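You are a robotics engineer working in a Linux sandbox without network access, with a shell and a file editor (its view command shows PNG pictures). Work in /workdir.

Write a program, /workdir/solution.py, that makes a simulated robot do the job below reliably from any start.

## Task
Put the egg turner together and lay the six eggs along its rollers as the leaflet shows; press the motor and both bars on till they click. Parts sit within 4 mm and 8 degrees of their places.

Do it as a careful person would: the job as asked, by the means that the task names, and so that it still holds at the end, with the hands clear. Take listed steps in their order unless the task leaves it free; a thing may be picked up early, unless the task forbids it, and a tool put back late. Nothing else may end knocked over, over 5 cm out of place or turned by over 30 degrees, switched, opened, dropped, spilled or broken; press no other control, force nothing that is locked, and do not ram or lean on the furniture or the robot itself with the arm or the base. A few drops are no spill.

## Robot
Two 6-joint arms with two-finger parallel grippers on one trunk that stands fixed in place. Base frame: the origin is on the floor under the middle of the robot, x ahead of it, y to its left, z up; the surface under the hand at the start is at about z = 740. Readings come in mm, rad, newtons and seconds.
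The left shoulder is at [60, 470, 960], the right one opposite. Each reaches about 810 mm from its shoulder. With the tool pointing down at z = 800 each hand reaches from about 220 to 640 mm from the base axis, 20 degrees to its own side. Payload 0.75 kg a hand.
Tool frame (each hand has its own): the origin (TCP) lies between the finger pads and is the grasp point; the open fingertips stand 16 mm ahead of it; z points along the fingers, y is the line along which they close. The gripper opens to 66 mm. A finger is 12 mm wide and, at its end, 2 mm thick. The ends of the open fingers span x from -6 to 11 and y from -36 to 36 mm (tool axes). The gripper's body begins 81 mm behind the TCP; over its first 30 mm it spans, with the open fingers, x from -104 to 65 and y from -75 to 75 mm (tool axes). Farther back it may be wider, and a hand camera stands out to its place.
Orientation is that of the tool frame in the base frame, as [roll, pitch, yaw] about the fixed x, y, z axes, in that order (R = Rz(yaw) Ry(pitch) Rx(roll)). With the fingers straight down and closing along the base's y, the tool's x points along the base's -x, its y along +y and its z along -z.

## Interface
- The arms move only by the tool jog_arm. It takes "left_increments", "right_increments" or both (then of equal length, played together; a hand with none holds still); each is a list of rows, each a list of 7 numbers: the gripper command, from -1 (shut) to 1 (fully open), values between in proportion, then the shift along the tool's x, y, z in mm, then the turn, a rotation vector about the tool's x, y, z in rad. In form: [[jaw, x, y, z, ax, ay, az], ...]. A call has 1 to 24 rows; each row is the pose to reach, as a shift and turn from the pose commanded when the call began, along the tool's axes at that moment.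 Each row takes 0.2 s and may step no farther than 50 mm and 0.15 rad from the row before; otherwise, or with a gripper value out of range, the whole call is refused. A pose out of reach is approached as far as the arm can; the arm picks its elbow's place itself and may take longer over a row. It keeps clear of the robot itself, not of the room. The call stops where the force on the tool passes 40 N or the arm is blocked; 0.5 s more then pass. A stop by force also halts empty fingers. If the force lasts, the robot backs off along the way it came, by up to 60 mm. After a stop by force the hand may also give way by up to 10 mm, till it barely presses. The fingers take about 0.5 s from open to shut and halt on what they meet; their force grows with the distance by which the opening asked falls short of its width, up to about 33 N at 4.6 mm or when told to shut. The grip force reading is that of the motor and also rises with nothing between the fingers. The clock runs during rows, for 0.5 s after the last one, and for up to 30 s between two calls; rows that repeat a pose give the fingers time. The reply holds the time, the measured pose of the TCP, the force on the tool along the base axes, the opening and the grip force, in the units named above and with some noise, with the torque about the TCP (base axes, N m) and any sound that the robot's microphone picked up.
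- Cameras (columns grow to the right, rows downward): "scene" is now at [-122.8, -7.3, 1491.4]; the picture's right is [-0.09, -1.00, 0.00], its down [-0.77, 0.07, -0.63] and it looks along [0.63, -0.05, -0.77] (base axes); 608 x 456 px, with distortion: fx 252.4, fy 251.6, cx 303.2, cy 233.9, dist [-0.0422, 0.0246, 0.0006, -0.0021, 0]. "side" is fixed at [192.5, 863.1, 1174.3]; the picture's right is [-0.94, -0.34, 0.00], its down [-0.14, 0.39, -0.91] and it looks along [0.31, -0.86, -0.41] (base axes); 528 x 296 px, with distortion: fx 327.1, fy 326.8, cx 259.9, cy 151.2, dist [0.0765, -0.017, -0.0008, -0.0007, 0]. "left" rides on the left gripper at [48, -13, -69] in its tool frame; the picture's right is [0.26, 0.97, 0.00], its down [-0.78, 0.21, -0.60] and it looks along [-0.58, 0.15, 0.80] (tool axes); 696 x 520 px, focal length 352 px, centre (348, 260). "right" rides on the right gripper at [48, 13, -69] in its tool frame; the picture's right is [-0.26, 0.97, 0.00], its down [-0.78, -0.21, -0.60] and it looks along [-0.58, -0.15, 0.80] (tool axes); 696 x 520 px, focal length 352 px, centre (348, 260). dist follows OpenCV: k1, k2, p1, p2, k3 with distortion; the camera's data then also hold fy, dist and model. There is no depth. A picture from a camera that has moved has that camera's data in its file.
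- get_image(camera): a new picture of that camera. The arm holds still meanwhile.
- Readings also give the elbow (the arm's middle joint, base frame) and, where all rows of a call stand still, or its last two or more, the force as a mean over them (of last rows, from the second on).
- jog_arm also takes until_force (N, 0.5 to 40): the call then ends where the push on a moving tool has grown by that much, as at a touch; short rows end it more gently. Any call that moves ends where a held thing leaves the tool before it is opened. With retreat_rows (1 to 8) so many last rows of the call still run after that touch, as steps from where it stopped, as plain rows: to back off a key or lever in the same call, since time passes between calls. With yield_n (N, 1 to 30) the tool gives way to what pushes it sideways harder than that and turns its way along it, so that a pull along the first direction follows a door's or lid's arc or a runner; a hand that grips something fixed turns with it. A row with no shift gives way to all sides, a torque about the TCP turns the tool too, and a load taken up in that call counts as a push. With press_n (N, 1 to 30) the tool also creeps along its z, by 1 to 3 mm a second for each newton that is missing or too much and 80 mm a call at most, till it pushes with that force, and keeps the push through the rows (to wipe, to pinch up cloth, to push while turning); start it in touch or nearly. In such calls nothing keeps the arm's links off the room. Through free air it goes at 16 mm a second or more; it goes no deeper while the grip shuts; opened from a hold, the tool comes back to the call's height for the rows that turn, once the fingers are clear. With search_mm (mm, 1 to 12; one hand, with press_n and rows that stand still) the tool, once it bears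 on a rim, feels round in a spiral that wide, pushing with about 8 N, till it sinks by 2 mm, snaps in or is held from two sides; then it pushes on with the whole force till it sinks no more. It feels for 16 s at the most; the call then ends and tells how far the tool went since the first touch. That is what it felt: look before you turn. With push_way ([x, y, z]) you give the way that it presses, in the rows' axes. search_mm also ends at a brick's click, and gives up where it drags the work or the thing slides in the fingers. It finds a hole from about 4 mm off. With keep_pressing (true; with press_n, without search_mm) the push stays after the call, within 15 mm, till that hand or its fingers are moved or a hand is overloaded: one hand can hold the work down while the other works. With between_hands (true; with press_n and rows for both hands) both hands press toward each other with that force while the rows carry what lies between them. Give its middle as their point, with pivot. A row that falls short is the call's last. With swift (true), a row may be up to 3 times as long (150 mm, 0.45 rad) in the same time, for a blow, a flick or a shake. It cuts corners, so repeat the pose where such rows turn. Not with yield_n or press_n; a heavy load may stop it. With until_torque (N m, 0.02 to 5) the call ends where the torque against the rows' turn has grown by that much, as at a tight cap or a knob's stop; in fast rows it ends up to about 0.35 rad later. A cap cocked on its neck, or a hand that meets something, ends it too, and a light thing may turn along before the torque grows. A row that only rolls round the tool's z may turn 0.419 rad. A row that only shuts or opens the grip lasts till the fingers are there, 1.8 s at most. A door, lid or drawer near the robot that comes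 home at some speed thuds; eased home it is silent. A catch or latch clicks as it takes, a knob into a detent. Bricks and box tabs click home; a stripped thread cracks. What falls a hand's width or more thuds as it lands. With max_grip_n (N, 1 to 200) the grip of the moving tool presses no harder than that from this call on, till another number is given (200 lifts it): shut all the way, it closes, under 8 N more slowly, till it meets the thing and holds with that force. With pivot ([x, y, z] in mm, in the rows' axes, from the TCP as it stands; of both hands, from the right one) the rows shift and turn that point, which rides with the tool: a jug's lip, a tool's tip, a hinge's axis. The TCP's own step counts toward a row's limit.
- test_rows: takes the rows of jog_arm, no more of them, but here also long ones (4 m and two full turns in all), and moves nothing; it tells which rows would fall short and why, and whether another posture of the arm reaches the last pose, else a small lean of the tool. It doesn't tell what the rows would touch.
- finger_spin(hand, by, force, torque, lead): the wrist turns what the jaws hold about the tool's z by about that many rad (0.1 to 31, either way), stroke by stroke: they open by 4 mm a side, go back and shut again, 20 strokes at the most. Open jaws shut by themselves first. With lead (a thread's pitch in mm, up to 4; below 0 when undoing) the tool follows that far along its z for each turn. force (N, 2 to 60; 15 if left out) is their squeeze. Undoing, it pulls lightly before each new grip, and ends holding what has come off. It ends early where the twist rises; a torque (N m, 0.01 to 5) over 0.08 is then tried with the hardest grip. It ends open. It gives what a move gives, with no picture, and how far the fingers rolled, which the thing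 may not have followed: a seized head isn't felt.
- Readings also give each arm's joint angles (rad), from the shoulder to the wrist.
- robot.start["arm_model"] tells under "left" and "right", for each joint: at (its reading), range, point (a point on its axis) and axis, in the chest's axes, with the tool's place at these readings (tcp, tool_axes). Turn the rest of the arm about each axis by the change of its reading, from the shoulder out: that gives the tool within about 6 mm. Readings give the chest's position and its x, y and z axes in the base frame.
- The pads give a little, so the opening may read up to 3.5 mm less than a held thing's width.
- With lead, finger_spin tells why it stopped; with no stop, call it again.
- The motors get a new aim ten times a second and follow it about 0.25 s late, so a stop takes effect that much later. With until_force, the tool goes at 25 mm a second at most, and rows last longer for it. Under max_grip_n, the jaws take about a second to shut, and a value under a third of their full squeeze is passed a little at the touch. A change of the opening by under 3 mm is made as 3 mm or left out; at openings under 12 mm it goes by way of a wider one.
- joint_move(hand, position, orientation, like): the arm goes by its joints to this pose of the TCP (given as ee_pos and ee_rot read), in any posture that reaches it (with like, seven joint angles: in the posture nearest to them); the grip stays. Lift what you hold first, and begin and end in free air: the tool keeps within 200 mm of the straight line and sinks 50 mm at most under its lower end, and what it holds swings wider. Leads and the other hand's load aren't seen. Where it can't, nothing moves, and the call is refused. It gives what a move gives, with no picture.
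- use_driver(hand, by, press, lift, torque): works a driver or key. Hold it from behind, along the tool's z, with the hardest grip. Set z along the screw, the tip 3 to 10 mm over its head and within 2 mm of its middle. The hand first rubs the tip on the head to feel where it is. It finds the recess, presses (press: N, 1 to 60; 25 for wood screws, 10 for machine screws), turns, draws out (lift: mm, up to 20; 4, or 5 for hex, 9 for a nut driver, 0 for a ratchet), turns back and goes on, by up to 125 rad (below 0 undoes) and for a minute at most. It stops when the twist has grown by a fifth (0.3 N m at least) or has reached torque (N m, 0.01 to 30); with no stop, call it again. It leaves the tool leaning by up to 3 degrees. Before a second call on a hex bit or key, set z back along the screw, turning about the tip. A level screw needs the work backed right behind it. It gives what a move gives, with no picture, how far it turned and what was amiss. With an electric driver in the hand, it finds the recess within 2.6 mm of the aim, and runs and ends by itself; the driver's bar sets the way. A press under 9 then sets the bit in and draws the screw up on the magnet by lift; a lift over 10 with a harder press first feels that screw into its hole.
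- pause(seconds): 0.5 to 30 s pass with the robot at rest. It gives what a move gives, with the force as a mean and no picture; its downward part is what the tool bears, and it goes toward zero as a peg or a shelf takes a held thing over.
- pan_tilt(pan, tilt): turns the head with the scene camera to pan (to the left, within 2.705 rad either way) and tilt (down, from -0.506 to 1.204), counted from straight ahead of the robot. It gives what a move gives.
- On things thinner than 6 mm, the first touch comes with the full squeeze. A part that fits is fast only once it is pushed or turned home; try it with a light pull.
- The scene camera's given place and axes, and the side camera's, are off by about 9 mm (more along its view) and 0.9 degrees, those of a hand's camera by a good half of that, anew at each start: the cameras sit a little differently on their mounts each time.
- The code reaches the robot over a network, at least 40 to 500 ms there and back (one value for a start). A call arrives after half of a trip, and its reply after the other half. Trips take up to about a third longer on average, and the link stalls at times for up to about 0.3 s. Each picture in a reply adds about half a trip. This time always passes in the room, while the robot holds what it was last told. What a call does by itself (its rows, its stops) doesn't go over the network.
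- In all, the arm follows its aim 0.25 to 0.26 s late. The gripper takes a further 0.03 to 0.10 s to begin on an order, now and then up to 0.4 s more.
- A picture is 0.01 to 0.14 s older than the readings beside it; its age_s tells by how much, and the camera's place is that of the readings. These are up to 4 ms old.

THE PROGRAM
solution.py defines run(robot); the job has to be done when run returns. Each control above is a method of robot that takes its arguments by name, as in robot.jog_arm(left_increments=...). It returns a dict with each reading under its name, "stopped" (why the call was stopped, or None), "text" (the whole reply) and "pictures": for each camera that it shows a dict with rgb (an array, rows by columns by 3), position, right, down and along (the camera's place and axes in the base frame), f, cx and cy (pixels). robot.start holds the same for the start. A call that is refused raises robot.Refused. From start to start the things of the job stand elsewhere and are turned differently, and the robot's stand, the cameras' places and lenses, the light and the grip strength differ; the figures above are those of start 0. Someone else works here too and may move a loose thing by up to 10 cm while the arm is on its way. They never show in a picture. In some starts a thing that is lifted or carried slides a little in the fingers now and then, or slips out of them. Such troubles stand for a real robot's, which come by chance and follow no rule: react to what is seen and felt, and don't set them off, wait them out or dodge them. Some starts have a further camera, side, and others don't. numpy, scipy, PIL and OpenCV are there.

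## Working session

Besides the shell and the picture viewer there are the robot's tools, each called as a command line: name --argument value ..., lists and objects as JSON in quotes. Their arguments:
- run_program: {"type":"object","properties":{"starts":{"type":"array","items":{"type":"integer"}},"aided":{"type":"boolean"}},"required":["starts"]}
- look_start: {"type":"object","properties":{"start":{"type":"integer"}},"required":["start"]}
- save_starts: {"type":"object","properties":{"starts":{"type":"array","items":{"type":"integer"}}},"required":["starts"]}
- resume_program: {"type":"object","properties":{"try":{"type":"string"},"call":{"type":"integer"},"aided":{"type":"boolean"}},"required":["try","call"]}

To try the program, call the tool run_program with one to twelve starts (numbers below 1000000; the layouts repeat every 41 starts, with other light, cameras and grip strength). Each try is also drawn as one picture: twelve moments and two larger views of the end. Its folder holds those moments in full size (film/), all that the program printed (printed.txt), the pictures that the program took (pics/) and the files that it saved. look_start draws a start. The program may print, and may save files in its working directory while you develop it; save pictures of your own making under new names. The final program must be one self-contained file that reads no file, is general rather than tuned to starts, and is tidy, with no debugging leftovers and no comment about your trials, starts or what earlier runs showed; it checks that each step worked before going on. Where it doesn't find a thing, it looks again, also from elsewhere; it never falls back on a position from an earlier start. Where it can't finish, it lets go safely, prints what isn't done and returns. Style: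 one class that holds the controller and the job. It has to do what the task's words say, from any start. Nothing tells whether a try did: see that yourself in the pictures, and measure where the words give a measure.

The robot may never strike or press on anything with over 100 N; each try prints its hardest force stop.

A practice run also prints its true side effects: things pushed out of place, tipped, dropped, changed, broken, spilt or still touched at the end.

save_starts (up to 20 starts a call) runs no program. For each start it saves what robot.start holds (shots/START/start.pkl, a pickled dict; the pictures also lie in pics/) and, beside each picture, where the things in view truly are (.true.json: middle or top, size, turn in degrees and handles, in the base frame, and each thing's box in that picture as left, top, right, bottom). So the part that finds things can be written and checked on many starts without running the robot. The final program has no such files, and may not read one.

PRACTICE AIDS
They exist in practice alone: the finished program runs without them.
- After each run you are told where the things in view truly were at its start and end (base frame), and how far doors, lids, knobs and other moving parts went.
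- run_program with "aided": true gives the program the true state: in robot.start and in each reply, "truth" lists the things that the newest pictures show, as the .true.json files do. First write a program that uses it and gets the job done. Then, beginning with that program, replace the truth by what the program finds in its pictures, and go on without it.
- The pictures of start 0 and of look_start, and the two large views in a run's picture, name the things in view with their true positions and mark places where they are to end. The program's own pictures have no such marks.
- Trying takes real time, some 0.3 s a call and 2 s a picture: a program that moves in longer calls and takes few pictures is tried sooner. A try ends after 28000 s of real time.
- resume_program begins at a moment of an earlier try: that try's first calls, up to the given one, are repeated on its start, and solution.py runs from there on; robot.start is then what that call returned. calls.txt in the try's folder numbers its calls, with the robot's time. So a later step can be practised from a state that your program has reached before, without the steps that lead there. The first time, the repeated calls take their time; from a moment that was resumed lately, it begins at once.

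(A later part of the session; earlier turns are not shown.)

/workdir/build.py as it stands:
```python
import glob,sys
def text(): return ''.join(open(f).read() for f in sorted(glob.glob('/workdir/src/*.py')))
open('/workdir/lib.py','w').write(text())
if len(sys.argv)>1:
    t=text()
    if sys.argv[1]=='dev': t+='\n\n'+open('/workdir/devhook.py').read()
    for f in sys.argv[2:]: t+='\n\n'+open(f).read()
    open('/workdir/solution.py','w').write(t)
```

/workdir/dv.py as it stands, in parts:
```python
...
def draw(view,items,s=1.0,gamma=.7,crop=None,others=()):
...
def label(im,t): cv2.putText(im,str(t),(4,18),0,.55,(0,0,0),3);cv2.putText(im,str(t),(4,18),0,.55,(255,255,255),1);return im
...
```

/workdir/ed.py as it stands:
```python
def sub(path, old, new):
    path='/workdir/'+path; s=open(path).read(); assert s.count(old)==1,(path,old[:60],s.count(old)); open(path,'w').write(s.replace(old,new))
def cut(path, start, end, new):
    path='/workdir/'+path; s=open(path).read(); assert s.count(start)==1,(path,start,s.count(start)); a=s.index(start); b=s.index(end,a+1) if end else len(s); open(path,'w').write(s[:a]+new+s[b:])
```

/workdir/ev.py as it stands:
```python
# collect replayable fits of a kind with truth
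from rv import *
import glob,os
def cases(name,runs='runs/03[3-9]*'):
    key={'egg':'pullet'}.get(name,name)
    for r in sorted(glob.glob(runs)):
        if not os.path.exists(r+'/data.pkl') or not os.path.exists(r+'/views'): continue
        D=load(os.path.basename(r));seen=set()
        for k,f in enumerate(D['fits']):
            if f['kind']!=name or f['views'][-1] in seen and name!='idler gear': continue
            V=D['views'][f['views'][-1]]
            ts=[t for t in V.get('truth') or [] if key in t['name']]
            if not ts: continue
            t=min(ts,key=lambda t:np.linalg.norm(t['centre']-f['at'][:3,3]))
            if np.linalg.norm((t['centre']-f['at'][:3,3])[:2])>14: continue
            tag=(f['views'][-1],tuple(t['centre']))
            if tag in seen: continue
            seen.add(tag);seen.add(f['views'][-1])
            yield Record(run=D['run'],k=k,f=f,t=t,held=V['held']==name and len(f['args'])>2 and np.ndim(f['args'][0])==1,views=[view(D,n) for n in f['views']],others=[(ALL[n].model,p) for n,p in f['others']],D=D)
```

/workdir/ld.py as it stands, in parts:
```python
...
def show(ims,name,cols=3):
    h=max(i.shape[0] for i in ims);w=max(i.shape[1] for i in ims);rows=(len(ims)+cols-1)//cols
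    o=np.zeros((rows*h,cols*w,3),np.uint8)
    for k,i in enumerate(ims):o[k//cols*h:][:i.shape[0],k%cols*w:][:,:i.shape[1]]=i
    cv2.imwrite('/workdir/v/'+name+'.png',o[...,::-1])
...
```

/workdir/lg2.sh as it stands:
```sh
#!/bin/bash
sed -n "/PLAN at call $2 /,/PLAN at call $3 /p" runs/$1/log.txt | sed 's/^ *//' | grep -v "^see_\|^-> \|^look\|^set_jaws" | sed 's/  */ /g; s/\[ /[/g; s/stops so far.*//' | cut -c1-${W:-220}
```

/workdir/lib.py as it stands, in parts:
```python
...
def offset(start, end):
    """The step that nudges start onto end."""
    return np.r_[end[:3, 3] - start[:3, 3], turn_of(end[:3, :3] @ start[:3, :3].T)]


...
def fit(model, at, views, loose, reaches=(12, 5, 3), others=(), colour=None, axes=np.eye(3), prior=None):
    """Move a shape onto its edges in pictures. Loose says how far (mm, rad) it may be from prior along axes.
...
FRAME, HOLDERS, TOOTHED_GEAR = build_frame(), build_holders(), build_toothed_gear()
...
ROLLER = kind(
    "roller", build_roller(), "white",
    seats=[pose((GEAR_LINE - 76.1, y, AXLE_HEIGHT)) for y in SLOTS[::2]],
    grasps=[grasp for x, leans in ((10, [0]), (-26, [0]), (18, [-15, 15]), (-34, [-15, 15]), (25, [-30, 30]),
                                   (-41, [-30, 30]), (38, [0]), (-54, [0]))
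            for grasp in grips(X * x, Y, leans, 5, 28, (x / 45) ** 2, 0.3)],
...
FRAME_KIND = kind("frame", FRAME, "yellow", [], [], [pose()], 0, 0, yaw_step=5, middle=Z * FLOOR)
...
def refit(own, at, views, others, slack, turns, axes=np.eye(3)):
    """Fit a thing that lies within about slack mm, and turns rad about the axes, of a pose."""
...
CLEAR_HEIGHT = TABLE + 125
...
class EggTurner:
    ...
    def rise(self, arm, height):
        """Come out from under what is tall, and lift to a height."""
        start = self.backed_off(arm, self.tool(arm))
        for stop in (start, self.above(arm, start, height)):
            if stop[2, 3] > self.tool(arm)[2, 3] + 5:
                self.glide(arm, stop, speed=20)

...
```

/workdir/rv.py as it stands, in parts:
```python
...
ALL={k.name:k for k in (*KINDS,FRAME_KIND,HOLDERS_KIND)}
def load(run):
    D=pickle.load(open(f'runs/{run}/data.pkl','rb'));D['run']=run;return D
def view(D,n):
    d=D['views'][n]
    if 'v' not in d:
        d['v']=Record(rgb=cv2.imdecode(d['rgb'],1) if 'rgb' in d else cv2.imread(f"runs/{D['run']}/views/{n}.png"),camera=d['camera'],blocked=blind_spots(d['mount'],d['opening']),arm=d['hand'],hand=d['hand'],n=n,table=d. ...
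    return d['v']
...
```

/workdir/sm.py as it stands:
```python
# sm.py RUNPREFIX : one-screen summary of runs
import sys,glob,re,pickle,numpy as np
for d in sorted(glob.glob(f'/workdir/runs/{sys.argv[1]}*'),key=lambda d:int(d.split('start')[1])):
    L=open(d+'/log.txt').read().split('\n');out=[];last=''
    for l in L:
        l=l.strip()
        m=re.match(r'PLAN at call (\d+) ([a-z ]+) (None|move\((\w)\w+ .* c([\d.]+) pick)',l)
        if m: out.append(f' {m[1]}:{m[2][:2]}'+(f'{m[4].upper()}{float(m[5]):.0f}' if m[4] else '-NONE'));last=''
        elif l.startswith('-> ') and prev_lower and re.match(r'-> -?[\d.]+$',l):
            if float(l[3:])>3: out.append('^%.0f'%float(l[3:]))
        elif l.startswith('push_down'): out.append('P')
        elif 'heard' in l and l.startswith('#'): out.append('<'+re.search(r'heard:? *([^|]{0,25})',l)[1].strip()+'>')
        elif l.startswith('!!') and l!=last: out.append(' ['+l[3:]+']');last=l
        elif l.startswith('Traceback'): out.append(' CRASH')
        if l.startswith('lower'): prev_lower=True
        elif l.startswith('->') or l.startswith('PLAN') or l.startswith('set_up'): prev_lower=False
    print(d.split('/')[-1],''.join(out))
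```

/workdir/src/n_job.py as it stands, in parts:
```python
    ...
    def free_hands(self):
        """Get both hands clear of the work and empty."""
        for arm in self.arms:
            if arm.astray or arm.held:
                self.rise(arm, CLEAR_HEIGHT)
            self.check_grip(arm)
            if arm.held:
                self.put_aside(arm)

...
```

```bash
cd /workdir; cat > e1.py <<'E'
from ed import *
sub('src/n_job.py','''            if arm.astray or arm.held:
                self.rise(arm, CLEAR_HEIGHT)
''','''            self.rise(arm, CLEAR_HEIGHT)
''')
E
python e1.py && python build.py dev && python -c "import solution" && rm -f log.txt; ls resume.txt
```

```text
ls: cannot access 'resume.txt': No such file or directory
```

run_program --starts '[20,23,24,25,26,27,28,30]' --aided true

```text
start 20: the program ran to its end; ended at 1793 s after 793 calls; force stops 0; side effects: none; picture: runs/037_start20/film.png
truly, at the start (base frame, mm): egg roller middle [413.0, 452.0, 758.0], turned -91.0 degrees; egg roller middle [443.0, 298.0, 768.0], turned -90.0 degrees; egg roller middle [443.0, 251.0, 768.0], turned -90.0 degrees; egg roller middle [443.0, 202.0, 768.0], turned -90.0 degrees; idler gear middle [641.0, 114.0, 753.0], turned 40.0 degrees; idler gear middle [641.0, 350.0, 753.0], turned -88.0 degrees; idler gear middle [633.0, 268.0, 753.0], turned 77.0 degrees; dial thermometer middle [501.0, -304.0, 766.0], turned -106.0 degrees; pullet egg middle [312.0, -405.0, 760.0], turned -146.0 degrees; pullet egg middle [672.0, -285.0, 760.0], turned 89.0 degrees; pullet egg middle [403.0, -263.0, 760.0], turned 12.0 degrees; pullet egg middle [438.0, -150.0, 759.0], turned -54.0 degrees; pullet egg middle [640.0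, -101.0, 760.0], turned 11.0 degrees; pullet egg middle [602.0, -440.0, 760.0], turned 33.0 degrees; turner motor middle [355.0, -182.0, 761.0], turned -89.0 degrees; wide gear bar middle [303.0, 15.0, 747.0], turned -98.0 degrees
truly, at the end (base frame, mm): egg roller middle [448.0, 42.0, 768.0], turned -90.0 degrees; egg roller middle [449.0, 98.0, 768.0], turned -90.0 degrees; egg roller middle [448.0, -14.0, 768.0], turned -90.0 degrees; egg roller middle [447.0, -71.0, 768.0], turned -90.0 degrees; idler gear middle [523.0, 70.0, 768.0], turned 90.0 degrees; idler gear middle [524.0, 14.0, 768.0], turned -90.0 degrees; idler gear middle [524.0, -42.0, 768.0], turned -91.0 degrees; dial thermometer middle [562.0, 74.0, 769.0], turned 31.0 degrees; pullet egg middle [471.0, 14.0, 786.0], turned -90.0 degrees; pullet egg middle [407.0, -42.0, 786.0], turned -90.0 degrees; pullet egg middle [473.0, 70.0, 786.0], turned -90.0 degrees; pullet egg middle [407.0, 70.0, 786.0], turned -89.0 degrees; pullet egg middle [473.0, -42.0, 787.0], turned -90.0 degrees; pullet egg middle [406.0, 14.0, 786.0], turned -90.0 degrees; turner motor middle [547.0, -98.0, 769.0], turned -90.0 degrees; wide gear bar middle [524.0, 0.0, 792.0], turned -90.0 degrees
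Done.
calls 793 views 151 t 1793.1 cpu 119 MB 377

start 23: the program ran to its end; ended at 2328 s after 918 calls; force stops 0; side effects: none; picture: runs/037_start23/film.png
truly, at the start (base frame, mm): egg roller middle [443.0, 247.0, 768.0], turned -90.0 degrees; egg roller middle [443.0, 198.0, 768.0], turned -90.0 degrees; egg roller middle [443.0, 151.0, 768.0], turned -90.0 degrees; egg roller middle [547.0, 370.0, 758.0], turned 122.0 degrees; idler gear middle [646.0, 191.0, 753.0], turned -129.0 degrees; idler gear middle [327.0, 104.0, 753.0], turned -98.0 degrees; idler gear middle [613.0, -72.0, 753.0], turned 93.0 degrees; dial thermometer middle [432.0, -305.0, 766.0], turned 16.0 degrees; pullet egg middle [595.0, -395.0, 760.0], turned 113.0 degrees; pullet egg middle [693.0, -394.0, 760.0], turned 39.0 degrees; pullet egg middle [350.0, -364.0, 760.0], turned -44.0 degrees; pullet egg middle [632.0, -157.0, 760.0], turned 109.0 degrees; pullet egg middle [670.0, -269.0, 759.0], turned 86.0 degrees; pullet egg middle [403.0, -537.0, 760.0], turned -54.0 degrees; turner motor middle [298.0, -283.0, 761.0], turned 82.0 degrees; wide gear bar middle [293.0, -106.0, 747.0], turned -87.0 degrees
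truly, at the end (base frame, mm): egg roller middle [449.0, -59.0, 768.0], turned -90.0 degrees; egg roller middle [448.0, -115.0, 768.0], turned -90.0 degrees; egg roller middle [449.0, -172.0, 768.0], turned -90.0 degrees; egg roller middle [449.0, -3.0, 768.0], turned -90.0 degrees; idler gear middle [525.0, -31.0, 768.0], turned -90.0 degrees; idler gear middle [525.0, -143.0, 768.0], turned -90.0 degrees; idler gear middle [525.0, -87.0, 768.0], turned 90.0 degrees; dial thermometer middle [561.0, -27.0, 769.0], turned -107.0 degrees; pullet egg middle [407.0, -31.0, 786.0], turned -90.0 degrees; pullet egg middle [473.0, -143.0, 786.0], turned -90.0 degrees; pullet egg middle [472.0, -87.0, 787.0], turned -90.0 degrees; pullet egg middle [407.0, -143.0, 786.0], turned -90.0 degrees; pullet egg middle [407.0, -87.0, 787.0], turned -98.0 degrees; pullet egg middle [473.0, -31.0, 786.0], turned -89.0 degrees; turner motor middle [547.0, -199.0, 769.0], turned -90.0 degrees; wide gear bar middle [524.0, -101.0, 792.0], turned -90.0 degrees
Trouble: the idler gear is not where it was
Done.
calls 918 views 182 t 2328.2 cpu 134 MB 386

start 24: the program ran to its end; ended at 2214 s after 867 calls; force stops 0; side effects: none; picture: runs/037_start24/film.png
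truly, at the start (base frame, mm): egg roller middle [400.0, 384.0, 758.0], turned -85.0 degrees; egg roller middle [443.0, 199.0, 768.0], turned -90.0 degrees; egg roller middle [443.0, 151.0, 768.0], turned -90.0 degrees; egg roller middle [443.0, 103.0, 768.0], turned -90.0 degrees; idler gear middle [623.0, 4.0, 753.0], turned 78.0 degrees; idler gear middle [605.0, 308.0, 753.0], turned 1.0 degrees; idler gear middle [615.0, 51.0, 753.0], turned 171.0 degrees; dial thermometer middle [429.0, -520.0, 758.0], turned -3.0 degrees; pullet egg middle [433.0, -291.0, 768.0], turned -30.0 degrees; pullet egg middle [290.0, -296.0, 760.0], turned -7.0 degrees; pullet egg middle [319.0, -545.0, 760.0], turned -18.0 degrees; pullet egg middle [575.0, -298.0, 768.0], turned 9.0 degrees; pullet egg middle [299.0, -423.0, 759.0], turned 67.0 degrees; pullet egg middle [501.0, -411.0, 768.0], turned 144.0 degrees; turner motor middle [356.0, -323.0, 761.0], turned -165.0 degrees; wide gear bar middle [284.0, -96.0, 747.0], turned -90.0 degrees
truly, at the end (base frame, mm): egg roller middle [450.0, 0.0, 768.0], turned -90.0 degrees; egg roller middle [450.0, -57.0, 768.0], turned -90.0 degrees; egg roller middle [450.0, -169.0, 768.0], turned -90.0 degrees; egg roller middle [449.0, -113.0, 768.0], turned -90.0 degrees; idler gear middle [525.0, -29.0, 768.0], turned -90.0 degrees; idler gear middle [524.0, -141.0, 768.0], turned -90.0 degrees; idler gear middle [526.0, -85.0, 768.0], turned -90.0 degrees; dial thermometer middle [562.0, -24.0, 769.0], turned 139.0 degrees; pullet egg middle [475.0, -29.0, 786.0], turned -90.0 degrees; pullet egg middle [408.0, -29.0, 786.0], turned -90.0 degrees; pullet egg middle [474.0, -141.0, 786.0], turned -90.0 degrees; pullet egg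 middle [408.0, -85.0, 787.0], turned -90.0 degrees; pullet egg middle [409.0, -141.0, 786.0], turned -90.0 degrees; pullet egg middle [475.0, -85.0, 787.0], turned -90.0 degrees; turner motor middle [548.0, -197.0, 769.0], turned -90.0 degrees; wide gear bar middle [525.0, -99.0, 792.0], turned 90.0 degrees
Trouble: the idler gear is not in the fingers
Done.
calls 867 views 161 t 2214.0 cpu 153 MB 407

start 25: the program ran to its end; ended at 1793 s after 816 calls; force stops 0; side effects: none; picture: runs/037_start25/film.png
truly, at the start (base frame, mm): egg roller middle [408.0, 347.0, 758.0], turned 53.0 degrees; egg roller middle [443.0, 198.0, 768.0], turned -90.0 degrees; egg roller middle [443.0, 151.0, 768.0], turned -90.0 degrees; egg roller middle [443.0, 102.0, 768.0], turned -90.0 degrees; idler gear middle [535.0, 343.0, 753.0], turned 27.0 degrees; idler gear middle [618.0, 72.0, 753.0], turned -119.0 degrees; idler gear middle [631.0, -106.0, 753.0], turned -16.0 degrees; dial thermometer middle [397.0, -410.0, 758.0], turned -170.0 degrees; pullet egg middle [637.0, -537.0, 760.0], turned 99.0 degrees; pullet egg middle [468.0, -370.0, 768.0], turned -90.0 degrees; pullet egg middle [668.0, -387.0, 760.0], turned -102.0 degrees; pullet egg middle [339.0, -300.0, 760.0], turned -170.0 degrees; pullet egg middle [721.0, -326.0, 759.0], turned -22.0 degrees; pullet egg middle [646.0, -185.0, 760.0], turned 168.0 degrees; turner motor middle [400.0, -549.0, 761.0], turned 146.0 degrees; wide gear bar middle [280.0, -106.0, 747.0], turned -92.0 degrees
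truly, at the end (base frame, mm): egg roller middle [450.0, -114.0, 768.0], turned -90.0 degrees; egg roller middle [450.0, -2.0, 768.0], turned -90.0 degrees; egg roller middle [448.0, -58.0, 768.0], turned -90.0 degrees; egg roller middle [449.0, -170.0, 768.0], turned -90.0 degrees; idler gear middle [524.0, -29.0, 768.0], turned 90.0 degrees; idler gear middle [524.0, -142.0, 768.0], turned 90.0 degrees; idler gear middle [524.0, -86.0, 768.0], turned -90.0 degrees; dial thermometer middle [562.0, -26.0, 769.0], turned -10.0 degrees; pullet egg middle [474.0, -142.0, 786.0], turned -90.0 degrees; pullet egg middle [474.0, -86.0, 786.0], turned -90.0 degrees; pullet egg middle [408.0, -30.0, 786.0], turned -90.0 degrees; pullet egg middle [473.0, -29.0, 786.0], turned -90.0 degrees; pullet egg middle [409.0, -142.0, 786.0], turned 91.0 degrees; pullet egg middle [407.0, -86.0, 786.0], turned -90.0 degrees; turner motor middle [548.0, -198.0, 769.0], turned -90.0 degrees; wide gear bar middle [525.0, -100.0, 792.0], turned 90.0 degrees
Trouble: the idler gear is not where it was
Done.
calls 816 views 167 t 1792.6 cpu 128 MB 385

start 26: the program ran to its end; ended at 2251 s after 991 calls; force stops 0; side effects: none; picture: runs/037_start26/film.png
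truly, at the start (base frame, mm): egg roller middle [443.0, 247.0, 768.0], turned -90.0 degrees; egg roller middle [431.0, 379.0, 758.0], turned 115.0 degrees; egg roller middle [443.0, 151.0, 768.0], turned -90.0 degrees; egg roller middle [436.0, 55.0, 758.0], turned -90.0 degrees; idler gear middle [487.0, 199.0, 761.0], turned -89.0 degrees; idler gear middle [628.0, 310.0, 753.0], turned -169.0 degrees; idler gear middle [637.0, -188.0, 753.0], turned 61.0 degrees; dial thermometer middle [442.0, -544.0, 758.0], turned -44.0 degrees; pullet egg middle [393.0, -302.0, 760.0], turned -169.0 degrees; pullet egg middle [706.0, -395.0, 760.0], turned 156.0 degrees; pullet egg middle [468.0, -436.0, 768.0], turned -90.0 degrees; pullet egg middle [600.0, -540.0, 760.0], turned 77.0 degrees; pullet egg middle [320.0, -333.0, 760.0], turned -73.0 degrees; pullet egg middle [627.0, -450.0, 760.0], turned 107.0 degrees; turner motor middle [301.0, -503.0, 761.0], turned 29.0 degrees; wide gear bar middle [299.0, -122.0, 747.0], turned -90.0 degrees
truly, at the end (base frame, mm): egg roller middle [448.0, -4.0, 768.0], turned -90.0 degrees; egg roller middle [448.0, -116.0, 768.0], turned -90.0 degrees; egg roller middle [448.0, -61.0, 768.0], turned -90.0 degrees; egg roller middle [448.0, -173.0, 768.0], turned 90.0 degrees; idler gear middle [524.0, -32.0, 768.0], turned 90.0 degrees; idler gear middle [524.0, -88.0, 768.0], turned -90.0 degrees; idler gear middle [523.0, -144.0, 768.0], turned -90.0 degrees; dial thermometer middle [560.0, -28.0, 769.0], turned 74.0 degrees; pullet egg middle [473.0, -32.0, 786.0], turned -90.0 degrees; pullet egg middle [408.0, -145.0, 786.0], turned -89.0 degrees; pullet egg middle [472.0, -88.0, 786.0], turned -90.0 degrees; pullet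 egg middle [472.0, -145.0, 786.0], turned -90.0 degrees; pullet egg middle [407.0, -33.0, 786.0], turned -90.0 degrees; pullet egg middle [407.0, -89.0, 787.0], turned -90.0 degrees; turner motor middle [547.0, -200.0, 769.0], turned -90.0 degrees; wide gear bar middle [523.0, -102.0, 792.0], turned 90.0 degrees
Trouble: the roller slipped out of the fingers
Trouble: the thermometer slipped out of the fingers
Done.
calls 991 views 203 t 2251.2 cpu 162 MB 373

start 27: the program ran to its end; ended at 1892 s after 829 calls; force stops 0; side effects: none; picture: runs/037_start27/film.png
truly, at the start (base frame, mm): egg roller middle [443.0, 347.0, 768.0], turned -90.0 degrees; egg roller middle [443.0, 298.0, 768.0], turned -90.0 degrees; egg roller middle [443.0, 251.0, 768.0], turned -90.0 degrees; egg roller middle [443.0, 202.0, 768.0], turned -90.0 degrees; idler gear middle [555.0, 422.0, 753.0], turned -78.0 degrees; idler gear middle [638.0, 219.0, 753.0], turned -95.0 degrees; idler gear middle [473.0, 417.0, 753.0], turned 138.0 degrees; dial thermometer middle [490.0, -437.0, 758.0], turned 6.0 degrees; pullet egg middle [677.0, -303.0, 760.0], turned -64.0 degrees; pullet egg middle [627.0, -178.0, 760.0], turned -160.0 degrees; pullet egg middle [414.0, -148.0, 759.0], turned -52.0 degrees; pullet egg middle [546.0, -204.0, 768.0], turned -90.0 degrees; pullet egg middle [309.0, -426.0, 760.0], turned -34.0 degrees; pullet egg middle [433.0, -271.0, 768.0], turned 106.0 degrees; turner motor middle [348.0, -214.0, 761.0], turned -120.0 degrees; wide gear bar middle [293.0, 18.0, 747.0], turned -97.0 degrees
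truly, at the end (base frame, mm): egg roller middle [449.0, 42.0, 768.0], turned -90.0 degrees; egg roller middle [449.0, -14.0, 768.0], turned -90.0 degrees; egg roller middle [448.0, 98.0, 768.0], turned -90.0 degrees; egg roller middle [449.0, -71.0, 768.0], turned -90.0 degrees; idler gear middle [523.0, 14.0, 768.0], turned -90.0 degrees; idler gear middle [524.0, 70.0, 768.0], turned -90.0 degrees; idler gear middle [525.0, -42.0, 768.0], turned 90.0 degrees; dial thermometer middle [561.0, 74.0, 769.0], turned -97.0 degrees; pullet egg middle [473.0, -42.0, 786.0], turned -90.0 degrees; pullet egg middle [407.0, -42.0, 786.0], turned -90.0 degrees; pullet egg middle [407.0, 70.0, 786.0], turned 91.0 degrees; pullet egg middle [473.0, 14.0, 786.0], turned -90.0 degrees; pullet egg middle [407.0, 14.0, 786.0], turned -90.0 degrees; pullet egg middle [473.0, 70.0, 786.0], turned -90.0 degrees; turner motor middle [547.0, -98.0, 769.0], turned -90.0 degrees; wide gear bar middle [524.0, 0.0, 792.0], turned -90.0 degrees
Done.
calls 829 views 152 t 1892.0 cpu 105 MB 363

start 28: the program ran to its end; ended at 2026 s after 905 calls; force stops 0; side effects: none; picture: runs/037_start28/film.png
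truly, at the start (base frame, mm): egg roller middle [464.0, 470.0, 758.0], turned -39.0 degrees; egg roller middle [393.0, 298.0, 768.0], turned -90.0 degrees; egg roller middle [393.0, 251.0, 768.0], turned -90.0 degrees; egg roller middle [393.0, 202.0, 768.0], turned -90.0 degrees; idler gear middle [330.0, 408.0, 753.0], turned -49.0 degrees; idler gear middle [585.0, 134.0, 753.0], turned 162.0 degrees; idler gear middle [279.0, 403.0, 753.0], turned -115.0 degrees; dial thermometer middle [591.0, -336.0, 758.0], turned 178.0 degrees; pullet egg middle [323.0, -236.0, 759.0], turned -28.0 degrees; pullet egg middle [574.0, -258.0, 760.0], turned -155.0 degrees; pullet egg middle [298.0, -415.0, 760.0], turned -107.0 degrees; pullet egg middle [284.0, -198.0, 759.0], turned 27.0 degrees; pullet egg middle [437.0, -388.0, 759.0], turned 99.0 degrees; pullet egg middle [572.0, -41.0, 760.0], turned -92.0 degrees; turner motor middle [460.0, -457.0, 761.0], turned 25.0 degrees; wide gear bar middle [230.0, 3.0, 747.0], turned -92.0 degrees
truly, at the end (base frame, mm): egg roller middle [399.0, -70.0, 768.0], turned -90.0 degrees; egg roller middle [399.0, 98.0, 768.0], turned -90.0 degrees; egg roller middle [398.0, 42.0, 768.0], turned -90.0 degrees; egg roller middle [397.0, -14.0, 768.0], turned -90.0 degrees; idler gear middle [474.0, -42.0, 768.0], turned 90.0 degrees; idler gear middle [475.0, 70.0, 768.0], turned -90.0 degrees; idler gear middle [473.0, 14.0, 768.0], turned -90.0 degrees; dial thermometer middle [511.0, 74.0, 769.0], turned 156.0 degrees; pullet egg middle [422.0, 14.0, 787.0], turned 90.0 degrees; pullet egg middle [424.0, -42.0, 786.0], turned -90.0 degrees; pullet egg middle [357.0, 14.0, 787.0], turned -90.0 degrees; pullet egg middle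 [422.0, 70.0, 786.0], turned -90.0 degrees; pullet egg middle [357.0, 70.0, 786.0], turned -90.0 degrees; pullet egg middle [357.0, -42.0, 786.0], turned -90.0 degrees; turner motor middle [497.0, -98.0, 769.0], turned -90.0 degrees; wide gear bar middle [474.0, 0.0, 792.0], turned -90.0 degrees
Trouble: the idler gear is not where it was
Done.
calls 905 views 187 t 2026.1 cpu 135 MB 370

start 30: the program ran to its end; ended at 1841 s after 780 calls; force stops 0; side effects: none; picture: runs/037_start30/film.png
truly, at the start (base frame, mm): egg roller middle [406.0, 473.0, 758.0], turned 99.0 degrees; egg roller middle [443.0, 298.0, 768.0], turned -90.0 degrees; egg roller middle [443.0, 251.0, 768.0], turned -90.0 degrees; egg roller middle [443.0, 202.0, 768.0], turned -90.0 degrees; idler gear middle [639.0, 95.0, 753.0], turned -30.0 degrees; idler gear middle [665.0, 301.0, 753.0], turned 22.0 degrees; idler gear middle [327.0, 303.0, 752.0], turned 119.0 degrees; dial thermometer middle [402.0, -350.0, 758.0], turned 93.0 degrees; pullet egg middle [368.0, -438.0, 760.0], turned -121.0 degrees; pullet egg middle [531.0, -450.0, 760.0], turned 106.0 degrees; pullet egg middle [298.0, -258.0, 760.0], turned -151.0 degrees; pullet egg middle [376.0, -181.0, 760.0], turned 65.0 degrees; pullet egg middle [500.0, -244.0, 767.0], turned 26.0 degrees; pullet egg middle [644.0, -202.0, 760.0], turned 95.0 degrees; turner motor middle [620.0, -311.0, 761.0], turned -159.0 degrees; wide gear bar middle [288.0, -61.0, 747.0], turned -87.0 degrees
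truly, at the end (base frame, mm): egg roller middle [449.0, -70.0, 768.0], turned -90.0 degrees; egg roller middle [447.0, 42.0, 768.0], turned -90.0 degrees; egg roller middle [449.0, 98.0, 768.0], turned -90.0 degrees; egg roller middle [449.0, -14.0, 768.0], turned -90.0 degrees; idler gear middle [523.0, 14.0, 768.0], turned 90.0 degrees; idler gear middle [525.0, -42.0, 768.0], turned 90.0 degrees; idler gear middle [523.0, 70.0, 768.0], turned -89.0 degrees; dial thermometer middle [561.0, 74.0, 769.0], turned 109.0 degrees; pullet egg middle [473.0, -42.0, 786.0], turned -90.0 degrees; pullet egg middle [407.0, 14.0, 786.0], turned -90.0 degrees; pullet egg middle [473.0, 70.0, 786.0], turned -90.0 degrees; pullet egg middle [472.0, 14.0, 787.0], turned -90.0 degrees; pullet egg middle [407.0, 70.0, 786.0], turned -90.0 degrees; pullet egg middle [407.0, -42.0, 786.0], turned -90.0 degrees; turner motor middle [547.0, -98.0, 769.0], turned -90.0 degrees; wide gear bar middle [524.0, 0.0, 792.0], turned -90.0 degrees
Done.
calls 780 views 150 t 1841.0 cpu 104 MB 361
```

```bash
cd /workdir; rm -rf runs/037_*/pics; python sm.py 037 | cut -c1-420; cat > t10.py <<'E'
from rv import *
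D=load('037_start23')
for t in D['views'][-1]['truth']:
    if 'pullet' in t['name']: print(t)
E
python t10.py; grep "AXIS" runs/037_start23/log.txt | tail -6
```

```text
037_start20  72:idL9 81:idL6 94:idL6 121:idL4 146:idL15 171:idL5 205:roL2 234:roL1 260:roL1 292:roL0 328:moR1P<snap> 385:wiL3P^4<snap> 447:naL0P<snap> 502:thR11 527:thL2 568:egR9 603:egR4 643:egR2 677:egR1 708:egR8 739:egR4
037_start23  70:idR2 [the idler gear is not where it was] [STEP Lost the idler gear is not where it was] 131:idR5 158:idR7 186:idL10 231:roL3 260:roR9 291:roL4 320:roL2 349:roL1^12 391:moR0P<snap> 447:wiR1^11^12P<snap> 518:naL1^8^7^8^8^7^8^8^8P<snap> 635:thR3^10 690:egR1 722:egR2 750:egR0 782:egR1 812:egR2 845:egR2 873:egR3
037_start24  70:idL36 [the idler gear is not in the fingers] [STEP Trouble the idler gear is not in the fingers] 87:idL36 117:idL4 144:idR28 174:idL6 209:idR31 239:idL7^6 285:roR3 315:roR7 344:roL2 372:roL1 410:moR0P<snap> 470:wiR1^11^11^9^11^11P<snap> 563:naL1P<snap> 623:thR3 667:egR1 695:egR0 725:egR0 758:egR0 792:egR0 822:egR0
037_start25  70:idR3 101:idL3 [the idler gear is not where it was] [STEP Lost the idler gear is not where it was] 162:idL3 193:idL20 219:idR0 261:roR3 289:roR9 311:roL4 340:roL2 366:roL1 404:moR0P<snap> 461:wiR1P<snap> 513:naL1P<snap> 575:thR3 617:egR1 649:egR0 678:egR1 705:egR1 733:egR5 766:egR6
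037_start26  70:idR2 96:idR34 122:idL5 157:idR31 187:idL5 227:roR2 256:roR8 [the roller slipped out of the fingers] [STEP Lost the roller slipped out of the fingers] 321:roL1 353:roR1 363:roR7^7 398:roR8 423:roL2 451:roL1 486:moR0P<snap> 542:wiR1^11^11P<snap> 605:naL1^9P<snap> 673:thR3 [the thermometer slipped out of the fingers] [STEP Lost the thermometer slipped out of the fingers] 742:thR3^11 786:egR1 817:egR0 847
037_start27  72:idL5 103:idL2^14 138:idL4 177:roL2 209:roL1 243:roL1 273:roL0 310:moR1P<snap> 366:wiL3^10P^4<snap> 451:naL0^9P<snap> 517:thR11 545:thL2 589:egR8 625:egR3 657:egR2 691:egR1 722:egR2 752:egR2 784:egR2
037_start28  72:idL2 [the idler gear is not where it was] [STEP Lost the idler gear is not where it was] 127:idL2 156:idL1 185:idL1 220:roL1 251:roL1 276:roL0 301:roL0 335:moR0P<snap> 392:wiL8 425:wiL1P<snap> 475:naL8 506:naL0P<snap> 557:thR10 589:thL1^5 630:egR4 661:egR2 693:egR1 725:egR1 758:egR1 788:egR5 824:egR1 866:egR1
037_start30  72:idL5 99:idL3 127:idL5 164:roL2 198:roL1 224:roL1 257:roL0 293:moR3P<snap> 348:wiL3^11P^3<snap> 409:naL0P<snap> 460:thR11 489:thL2 533:egR4 563:egR3 596:egR1 628:egL8 663:egR1 702:egR1 733:egR5
{'name': 'pullet egg', 'centre': [407.0, -31.0, 786.0], 'size': [39.0, 53.0, 39.0], 'yaw': -90.0, 'tilt': 6, 'foot_top_z': [764.0, 807.0]}
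{'name': 'pullet egg', 'centre': [473.0, -143.0, 786.0], 'size': [39.0, 53.0, 39.0], 'yaw': -90.0, 'tilt': 12, 'foot_top_z': [762.0, 809.0]}
{'name': 'pullet egg', 'centre': [472.0, -87.0, 787.0], 'size': [39.0, 53.0, 39.0], 'yaw': -90.0, 'tilt': 5, 'foot_top_z': [766.0, 808.0]}
{'name': 'pullet egg', 'centre': [407.0, -143.0, 786.0], 'size': [39.0, 53.0, 39.0], 'yaw': -90.0, 'tilt': 9, 'foot_top_z': [763.0, 808.0]}
{'name': 'pullet egg', 'centre': [407.0, -87.0, 787.0], 'size': [39.0, 53.0, 39.0], 'yaw': -98.0, 'tilt': 67, 'foot_top_z': [760.0, 815.0]}
{'name': 'pullet egg', 'centre': [473.0, -31.0, 786.0], 'size': [39.0, 53.0, 39.0], 'yaw': -89.0, 'tilt': 10, 'foot_top_z': [763.0, 809.0]}
    AXIS [ 471.9 -138.1  787. ] down -0 -> 0 yaw 0 TRUE [473, -143, 786] yaw -90 tilt 12 pitch 0
    AXIS [405.5 -83.8 787.1] down 0 -> 5 yaw 1 TRUE [407, -87, 787] yaw -98 tilt 67 pitch 4
    AXIS [ 405.8 -138.4  787. ] down 0 -> 1 yaw 1 TRUE [407, -143, 786] yaw -90 tilt 9 pitch 0
    AXIS [405.4 -26.9 787. ] down 0 -> 0 yaw -1 TRUE [407, -31, 786] yaw -90 tilt 6 pitch 0
    AXIS [471.3 -26.5 787. ] down -0 -> 0 yaw 0 TRUE [473, -31, 786] yaw -89 tilt 10 pitch 0
    AXIS [470.9 -83.3 787. ] down -0 -> 1 yaw 1 TRUE [472, -87, 787] yaw -90 tilt 5 pitch 0
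```

```bash
cd /workdir; cat bk2.py | head -30; ./lg2.sh 037_start23 518 635 | grep "line_up\|^lower\|refit\|SEEN\|SLID" | cut -c1-150 | head -60
```

```text
from rv import *
np.set_printoptions(precision=1,suppress=True,linewidth=200)
D=load('034_start11')
def tri(obs):
    A=0;b=0
    for n,p in obs:
        v=view(D,n);d=unit(np.r_[(np.array(p)-CENTRE)/FOCAL,1]@v.camera[:3,:3].T);P=np.eye(3)-np.outer(d,d);A=A+P;b=b+P@v.camera[:3,3]
    return np.linalg.solve(A,b)
c=tri([(40,(590,210)),(41,(500,367)),(59,(228,455))]);print('rim corner',c)
for n,p in ((40,[(588,190),(612,100),(635,30)]),(41,[(497,345),(560,190),(650,30)])): print(n,on_plane(view(D,n),np.array(p,float),c[2])[:,:2].tolist())
for n,p in ((40,[(514,145),(530,80),(548,10)]),(41,[(465,300),(500,170),(555,20)])): print('foot',n,on_plane(view(D,n),np.array(p,float),742)[:,:2].tolist())
refit F92 narrow bar V111 s0.98 n321 [2.4 -1.5 3. ] [0. -1.2 -0.1]
refit F93 narrow bar V111 s0.98 n321 [2.4 -1.5 3. ] [0. -1.2 -0.1]
SEEN True narrow bar[273.9 182.4 740.1] x [-1.0, 0.05, -0.0] seat None 
refit F94 narrow bar V112 s1.00 n227 [-0.4 0. 1.4] [-0.1 -1.6 0. ]
SEEN True narrow bar[273.5 182.5 740.1] x [-1.0, 0.05, -0.0] seat None 
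line_up left <[273. 173.7 771.5] t19> [[3.5 0. 16. ]] 1.00 (t=1364)
lower left <[273. 173.7 760.1] t19> (t=1368)
refit F95 narrow bar V113 s0.93 n163 [0. 0.8 2.1] [-0.2 -1.1 0.2]
refit F96 narrow bar V114 s0.97 n175 [-0.8 2.5 -2.9] [0.2 0.8 -0.1]
refit F97 narrow bar V115 s0.99 n177 [-0.3 -0.2 -0.9] [0.3 0.6 -0.1]
line_up left <[360.6 -78. 811.3] t20> arr 0.70 (t=1392)
lower left <[360.6 -78. 798.8] t20> (t=1397)
refit F98 narrow bar V116 s0.97 n175 [-0.1 0.2 0. ] [0.5 0.3 0.1]
line_up left <[360.6 -76. 811.2] t20> arr 0.70 (t=1403)
lower left <[360.6 -76. 798.7] t20> (t=1406)
refit F99 narrow bar V117 s0.99 n171 [-0. 0.2 0.1] [0.5 0.1 -0. ]
line_up left <[360.5 -79.5 811.1] t21> arr 0.70 (t=1413)
lower left <[360.5 -79.5 798.6] t21> (t=1424)
refit F100 narrow bar V118 s1.00 n165 [0.2 1. 1. ] [0.4 0.1 0.2]
refit F101 narrow bar V119 s0.97 n166 [-0.2 0.8 -0.8] [0.6 0. -0.1]
line_up left <[360.5 -77.3 810.7] t22> arr 0.70 (t=1435)
lower left <[360.5 -77.3 798.2] t22> (t=1446)
refit F102 narrow bar V120 s0.98 n160 [-0. 1.3 -0. ] [0.8 0. 0. ]
line_up left <[360.5 -75.7 810.7] t23> arr 0.70 (t=1453)
lower left <[360.5 -75.7 798.2] t23> (t=1455)
refit F103 narrow bar V121 s0.97 n160 [-0. 0.1 -0.2] [0.6 0. -0.1]
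line_up left <[360.6 -82.3 810.8] t23> arr 0.70 (t=1462)
lower left <[360.6 -82.3 798.3] t23> (t=1465)
refit F104 narrow bar V122 s0.99 n155 [0.2 -0.3 0.9] [0.3 -0. 0.3]
refit F105 narrow bar V123 s0.96 n157 [-0.2 0.3 -0.7] [0.5 0.1 -0.1]
line_up left <[361.8 -78.5 810.5] t24> arr 0.70 (t=1475)
lower left <[361.8 -78.5 798. ] t24> (t=1480)
refit F106 narrow bar V124 s0.96 n156 [-0. 0. -0.] [0.8 0. 0. ]
line_up left <[359.4 -78.3 810.5] t25> arr 0.70 (t=1487)
lower left <[359.4 -78.3 798. ] t25> (t=1489)
refit F107 narrow bar V125 s0.96 n153 [0. -0.1 0.1] [0.7 -0. 0.1]
line_up left <[360.6 -73. 810.3] t26> arr 0.70 (t=1496)
lower left <[360.6 -73. 797.8] t26> (t=1499)
refit F108 narrow bar V126 s1.00 n256 [0.2 -0.3 2.2] [-0. -0.2 0.1]
SEEN True narrow bar[360.5 -84.5 776.7] x [1.0, 0.01, 0.0] seat 0 
line_up right <[357. -84.5 811.3] t0> [[3.5 0. 16. ]] 1.50 
lower right <[357. -84.5 807.3] t0> 
```

```bash
cd /workdir; cat > t10.py <<'E'
from rv import *
D=load(sys.argv[1]);ims=[]
for k in map(int,sys.argv[2:]):
    f=D['fits'][k];n=f['views'][-1];v=view(D,n);own=ALL[f['kind']]
    fr=D['views'][min(n+1,len(D['views'])-1)]['things'][0]['at']
    ims.append(label(draw(v,[(own.model,f['start']),(FRAME,fr)],1.15,.7),'F%d V%d start'%(k,n)))
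show(ims,'a',2)
E
python t10.py 037_start23 92 95 97 107
```

```text
(no output)
```

View /workdir/v/a.png

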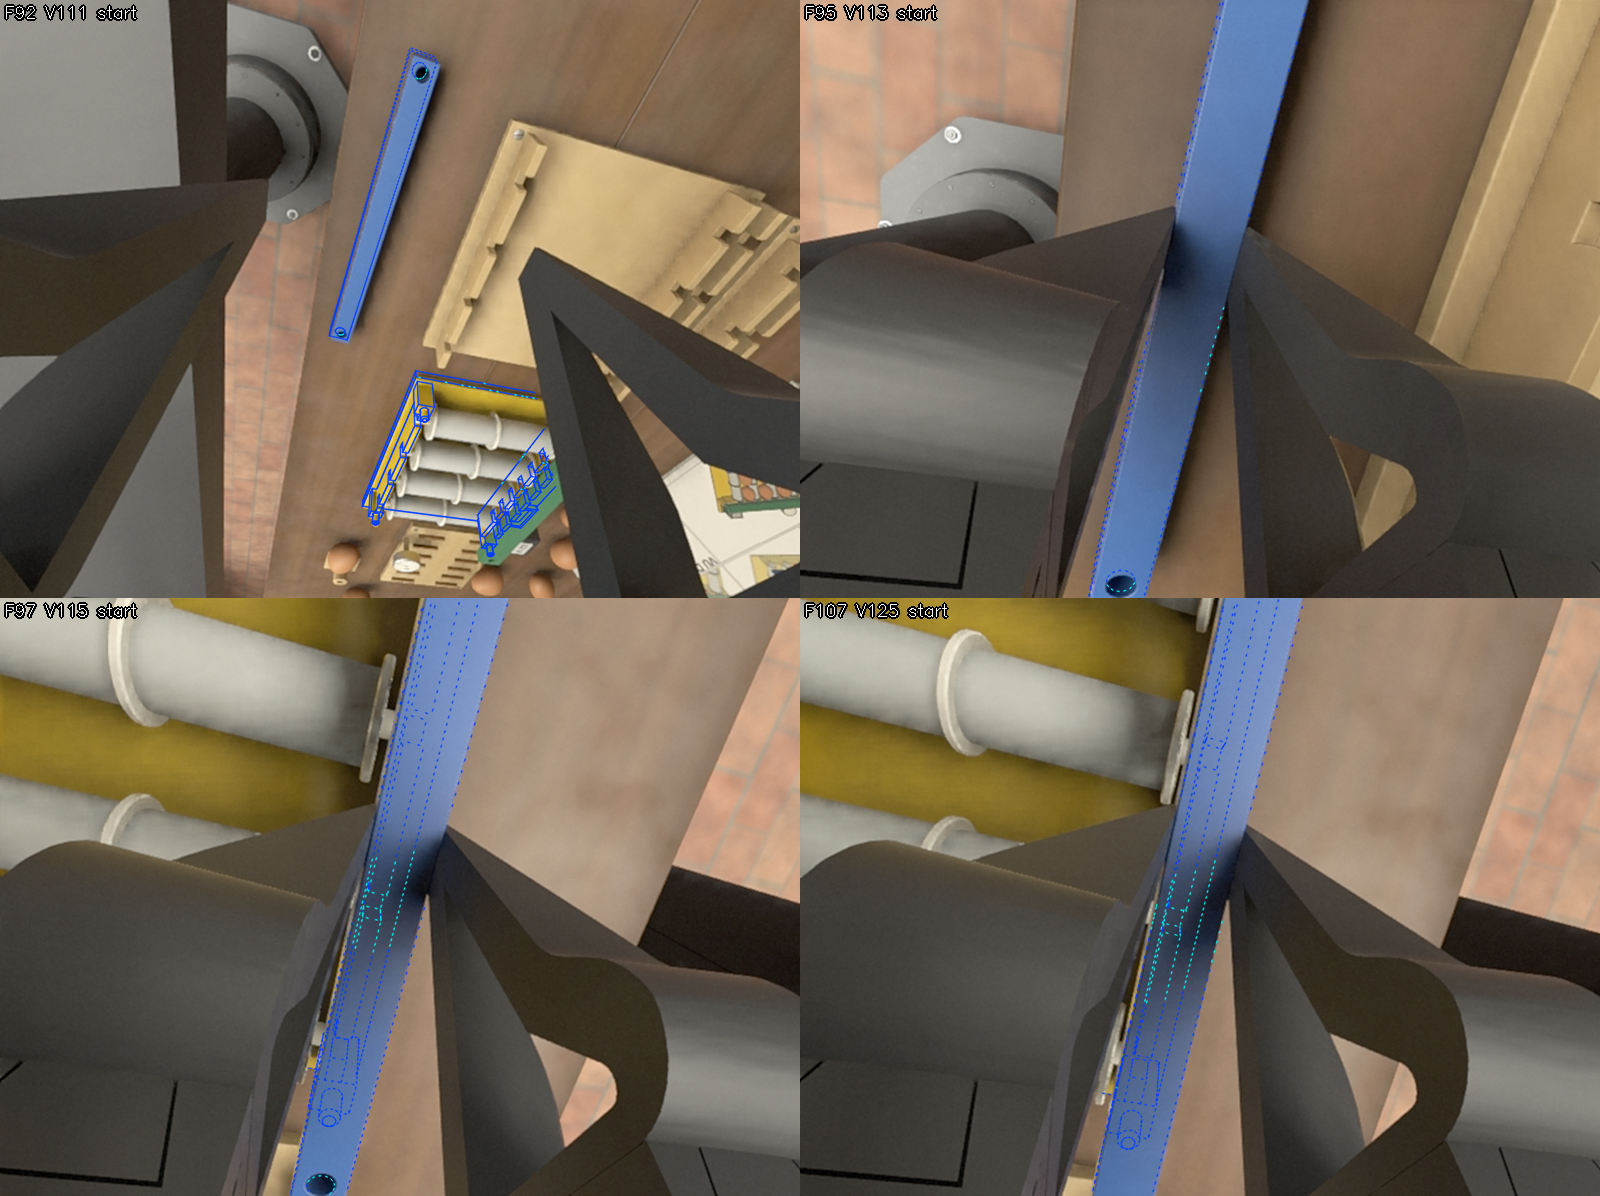

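```bash
cd /workdir; cat > t10.py <<'E'
from rv import *
np.set_printoptions(precision=1,suppress=True,linewidth=200)
D=load(sys.argv[1])
for n in range(int(sys.argv[2]),int(sys.argv[3])):
    v=view(D,n);T=D['views'][n]['things'];fr=T[0]['at']
    others=[(ALL[t['kind']].model,t['at']) for t in T[2:] if np.linalg.norm((t['at']-fr)[:2,3])<200]
    r=refit(FRAME_KIND,fr,[v],others,(5,5,.3),(.001,.001,.01))
    rs=[]
    for t in T:
        if t['kind']=='roller' and t['seat'] is not None:
            q=fit(ROLLER.model,t['at'],[v],(3,3,.3,.01,.003,.003),(16,8,4,3),[o for o in others if o[1] is not t['at']])
            if q.count>40 and q.score>.7: rs.append('%.1f'%(q.at-fr@ROLLER.seats[t['seat']])[1,3])
    print(n,v.hand[0],D['views'][n]['held'],'est',fr[:2,3],'fit',offset(fr,r.at)[:2],'%.2f %d'%(r.score,r.count),'rollers dy',rs)
E
python t10.py 037_start23 106 130
```

```text
106 r wide bar est [465.2 -98. ] fit [-0.1 -0.1] 0.89 71 rollers dy ['-0.1', '0.7']
107 r None est [465.2 -98. ] fit [-0.2 -0.4] 0.92 103 rollers dy ['-0.4', '-0.1', '0.5']
108 r None est [465.2 -98. ] fit [-0.8  0. ] 0.88 271 rollers dy ['1.6', '-0.3', '0.4', '1.2']
109 l None est [464.9 -98. ] fit [-0.3  0.5] 0.93 188 rollers dy ['-0.3', '0.0', '0.5']
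110 r None est [464.8 -97.9] fit [-0.2 -0.2] 0.91 159 rollers dy ['1.0', '0.3', '0.5', '0.8']
111 l None est [464.7 -98. ] fit [ 1.4 -2. ] 0.79 428 rollers dy ['-3.8', '-7.1', '-4.4', '-4.6']
112 l None est [464.7 -98. ] fit [1.3 1. ] 0.54 16 rollers dy []
113 l narrow bar est [464.7 -98. ] fit [0. 0.] 0.00 0 rollers dy []
114 l narrow bar est [464.7 -98. ] fit [0.7 0.4] 0.89 33 rollers dy ['0.1', '0.5']
115 l narrow bar est [464.7 -98. ] fit [-0.9 -0.1] 1.00 16 rollers dy ['0.3', '0.7']
116 l narrow bar est [464.7 -98. ] fit [0. 0.] 0.00 0 rollers dy ['-0.0', '0.4']
117 l narrow bar est [464.7 -98. ] fit [-0.4 -0.5] 1.00 16 rollers dy ['-0.1', '0.4']
118 l narrow bar est [464.7 -98. ] fit [0.9 0.3] 0.88 62 rollers dy ['-0.1', '0.0', '0.5']
119 l narrow bar est [464.8 -98. ] fit [0. 0.] 0.00 0 rollers dy ['0.0', '0.4']
120 l narrow bar est [464.8 -98. ] fit [-0.4 -0.3] 1.00 25 rollers dy ['-0.1', '0.3']
121 l narrow bar est [464.7 -98. ] fit [0. 0.] 0.00 0 rollers dy ['-0.2']
122 l narrow bar est [464.7 -98. ] fit [ 1.1 -0.2] 0.90 57 rollers dy ['-0.3', '-0.0', '0.4']
123 l narrow bar est [464.8 -98. ] fit [0. 0.] 0.00 0 rollers dy ['-0.2']
124 l narrow bar est [464.8 -98. ] fit [0. 0.] 0.00 0 rollers dy ['-0.3']
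125 l narrow bar est [464.8 -98. ] fit [0. 0.] 0.00 0 rollers dy ['-0.7', '0.1']
126 l None est [464.8 -98. ] fit [ 0.7 -0.2] 0.98 75 rollers dy ['0.5', '-0.4', '-0.3', '0.2']
127 r None est [464.9 -98. ] fit [ 0.1 -1.4] 0.96 48 rollers dy ['0.6', '-0.7', '-0.2', '0.5']
128 l None est [464.9 -98. ] fit [-0.2  0.1] 0.92 127 rollers dy ['-0.8', '-0.5', '0.1']
129 r None est [464.9 -98. ] fit [-0.1  0. ] 0.93 105 rollers dy ['1.2', '0.2', '0.6', '0.9']
```

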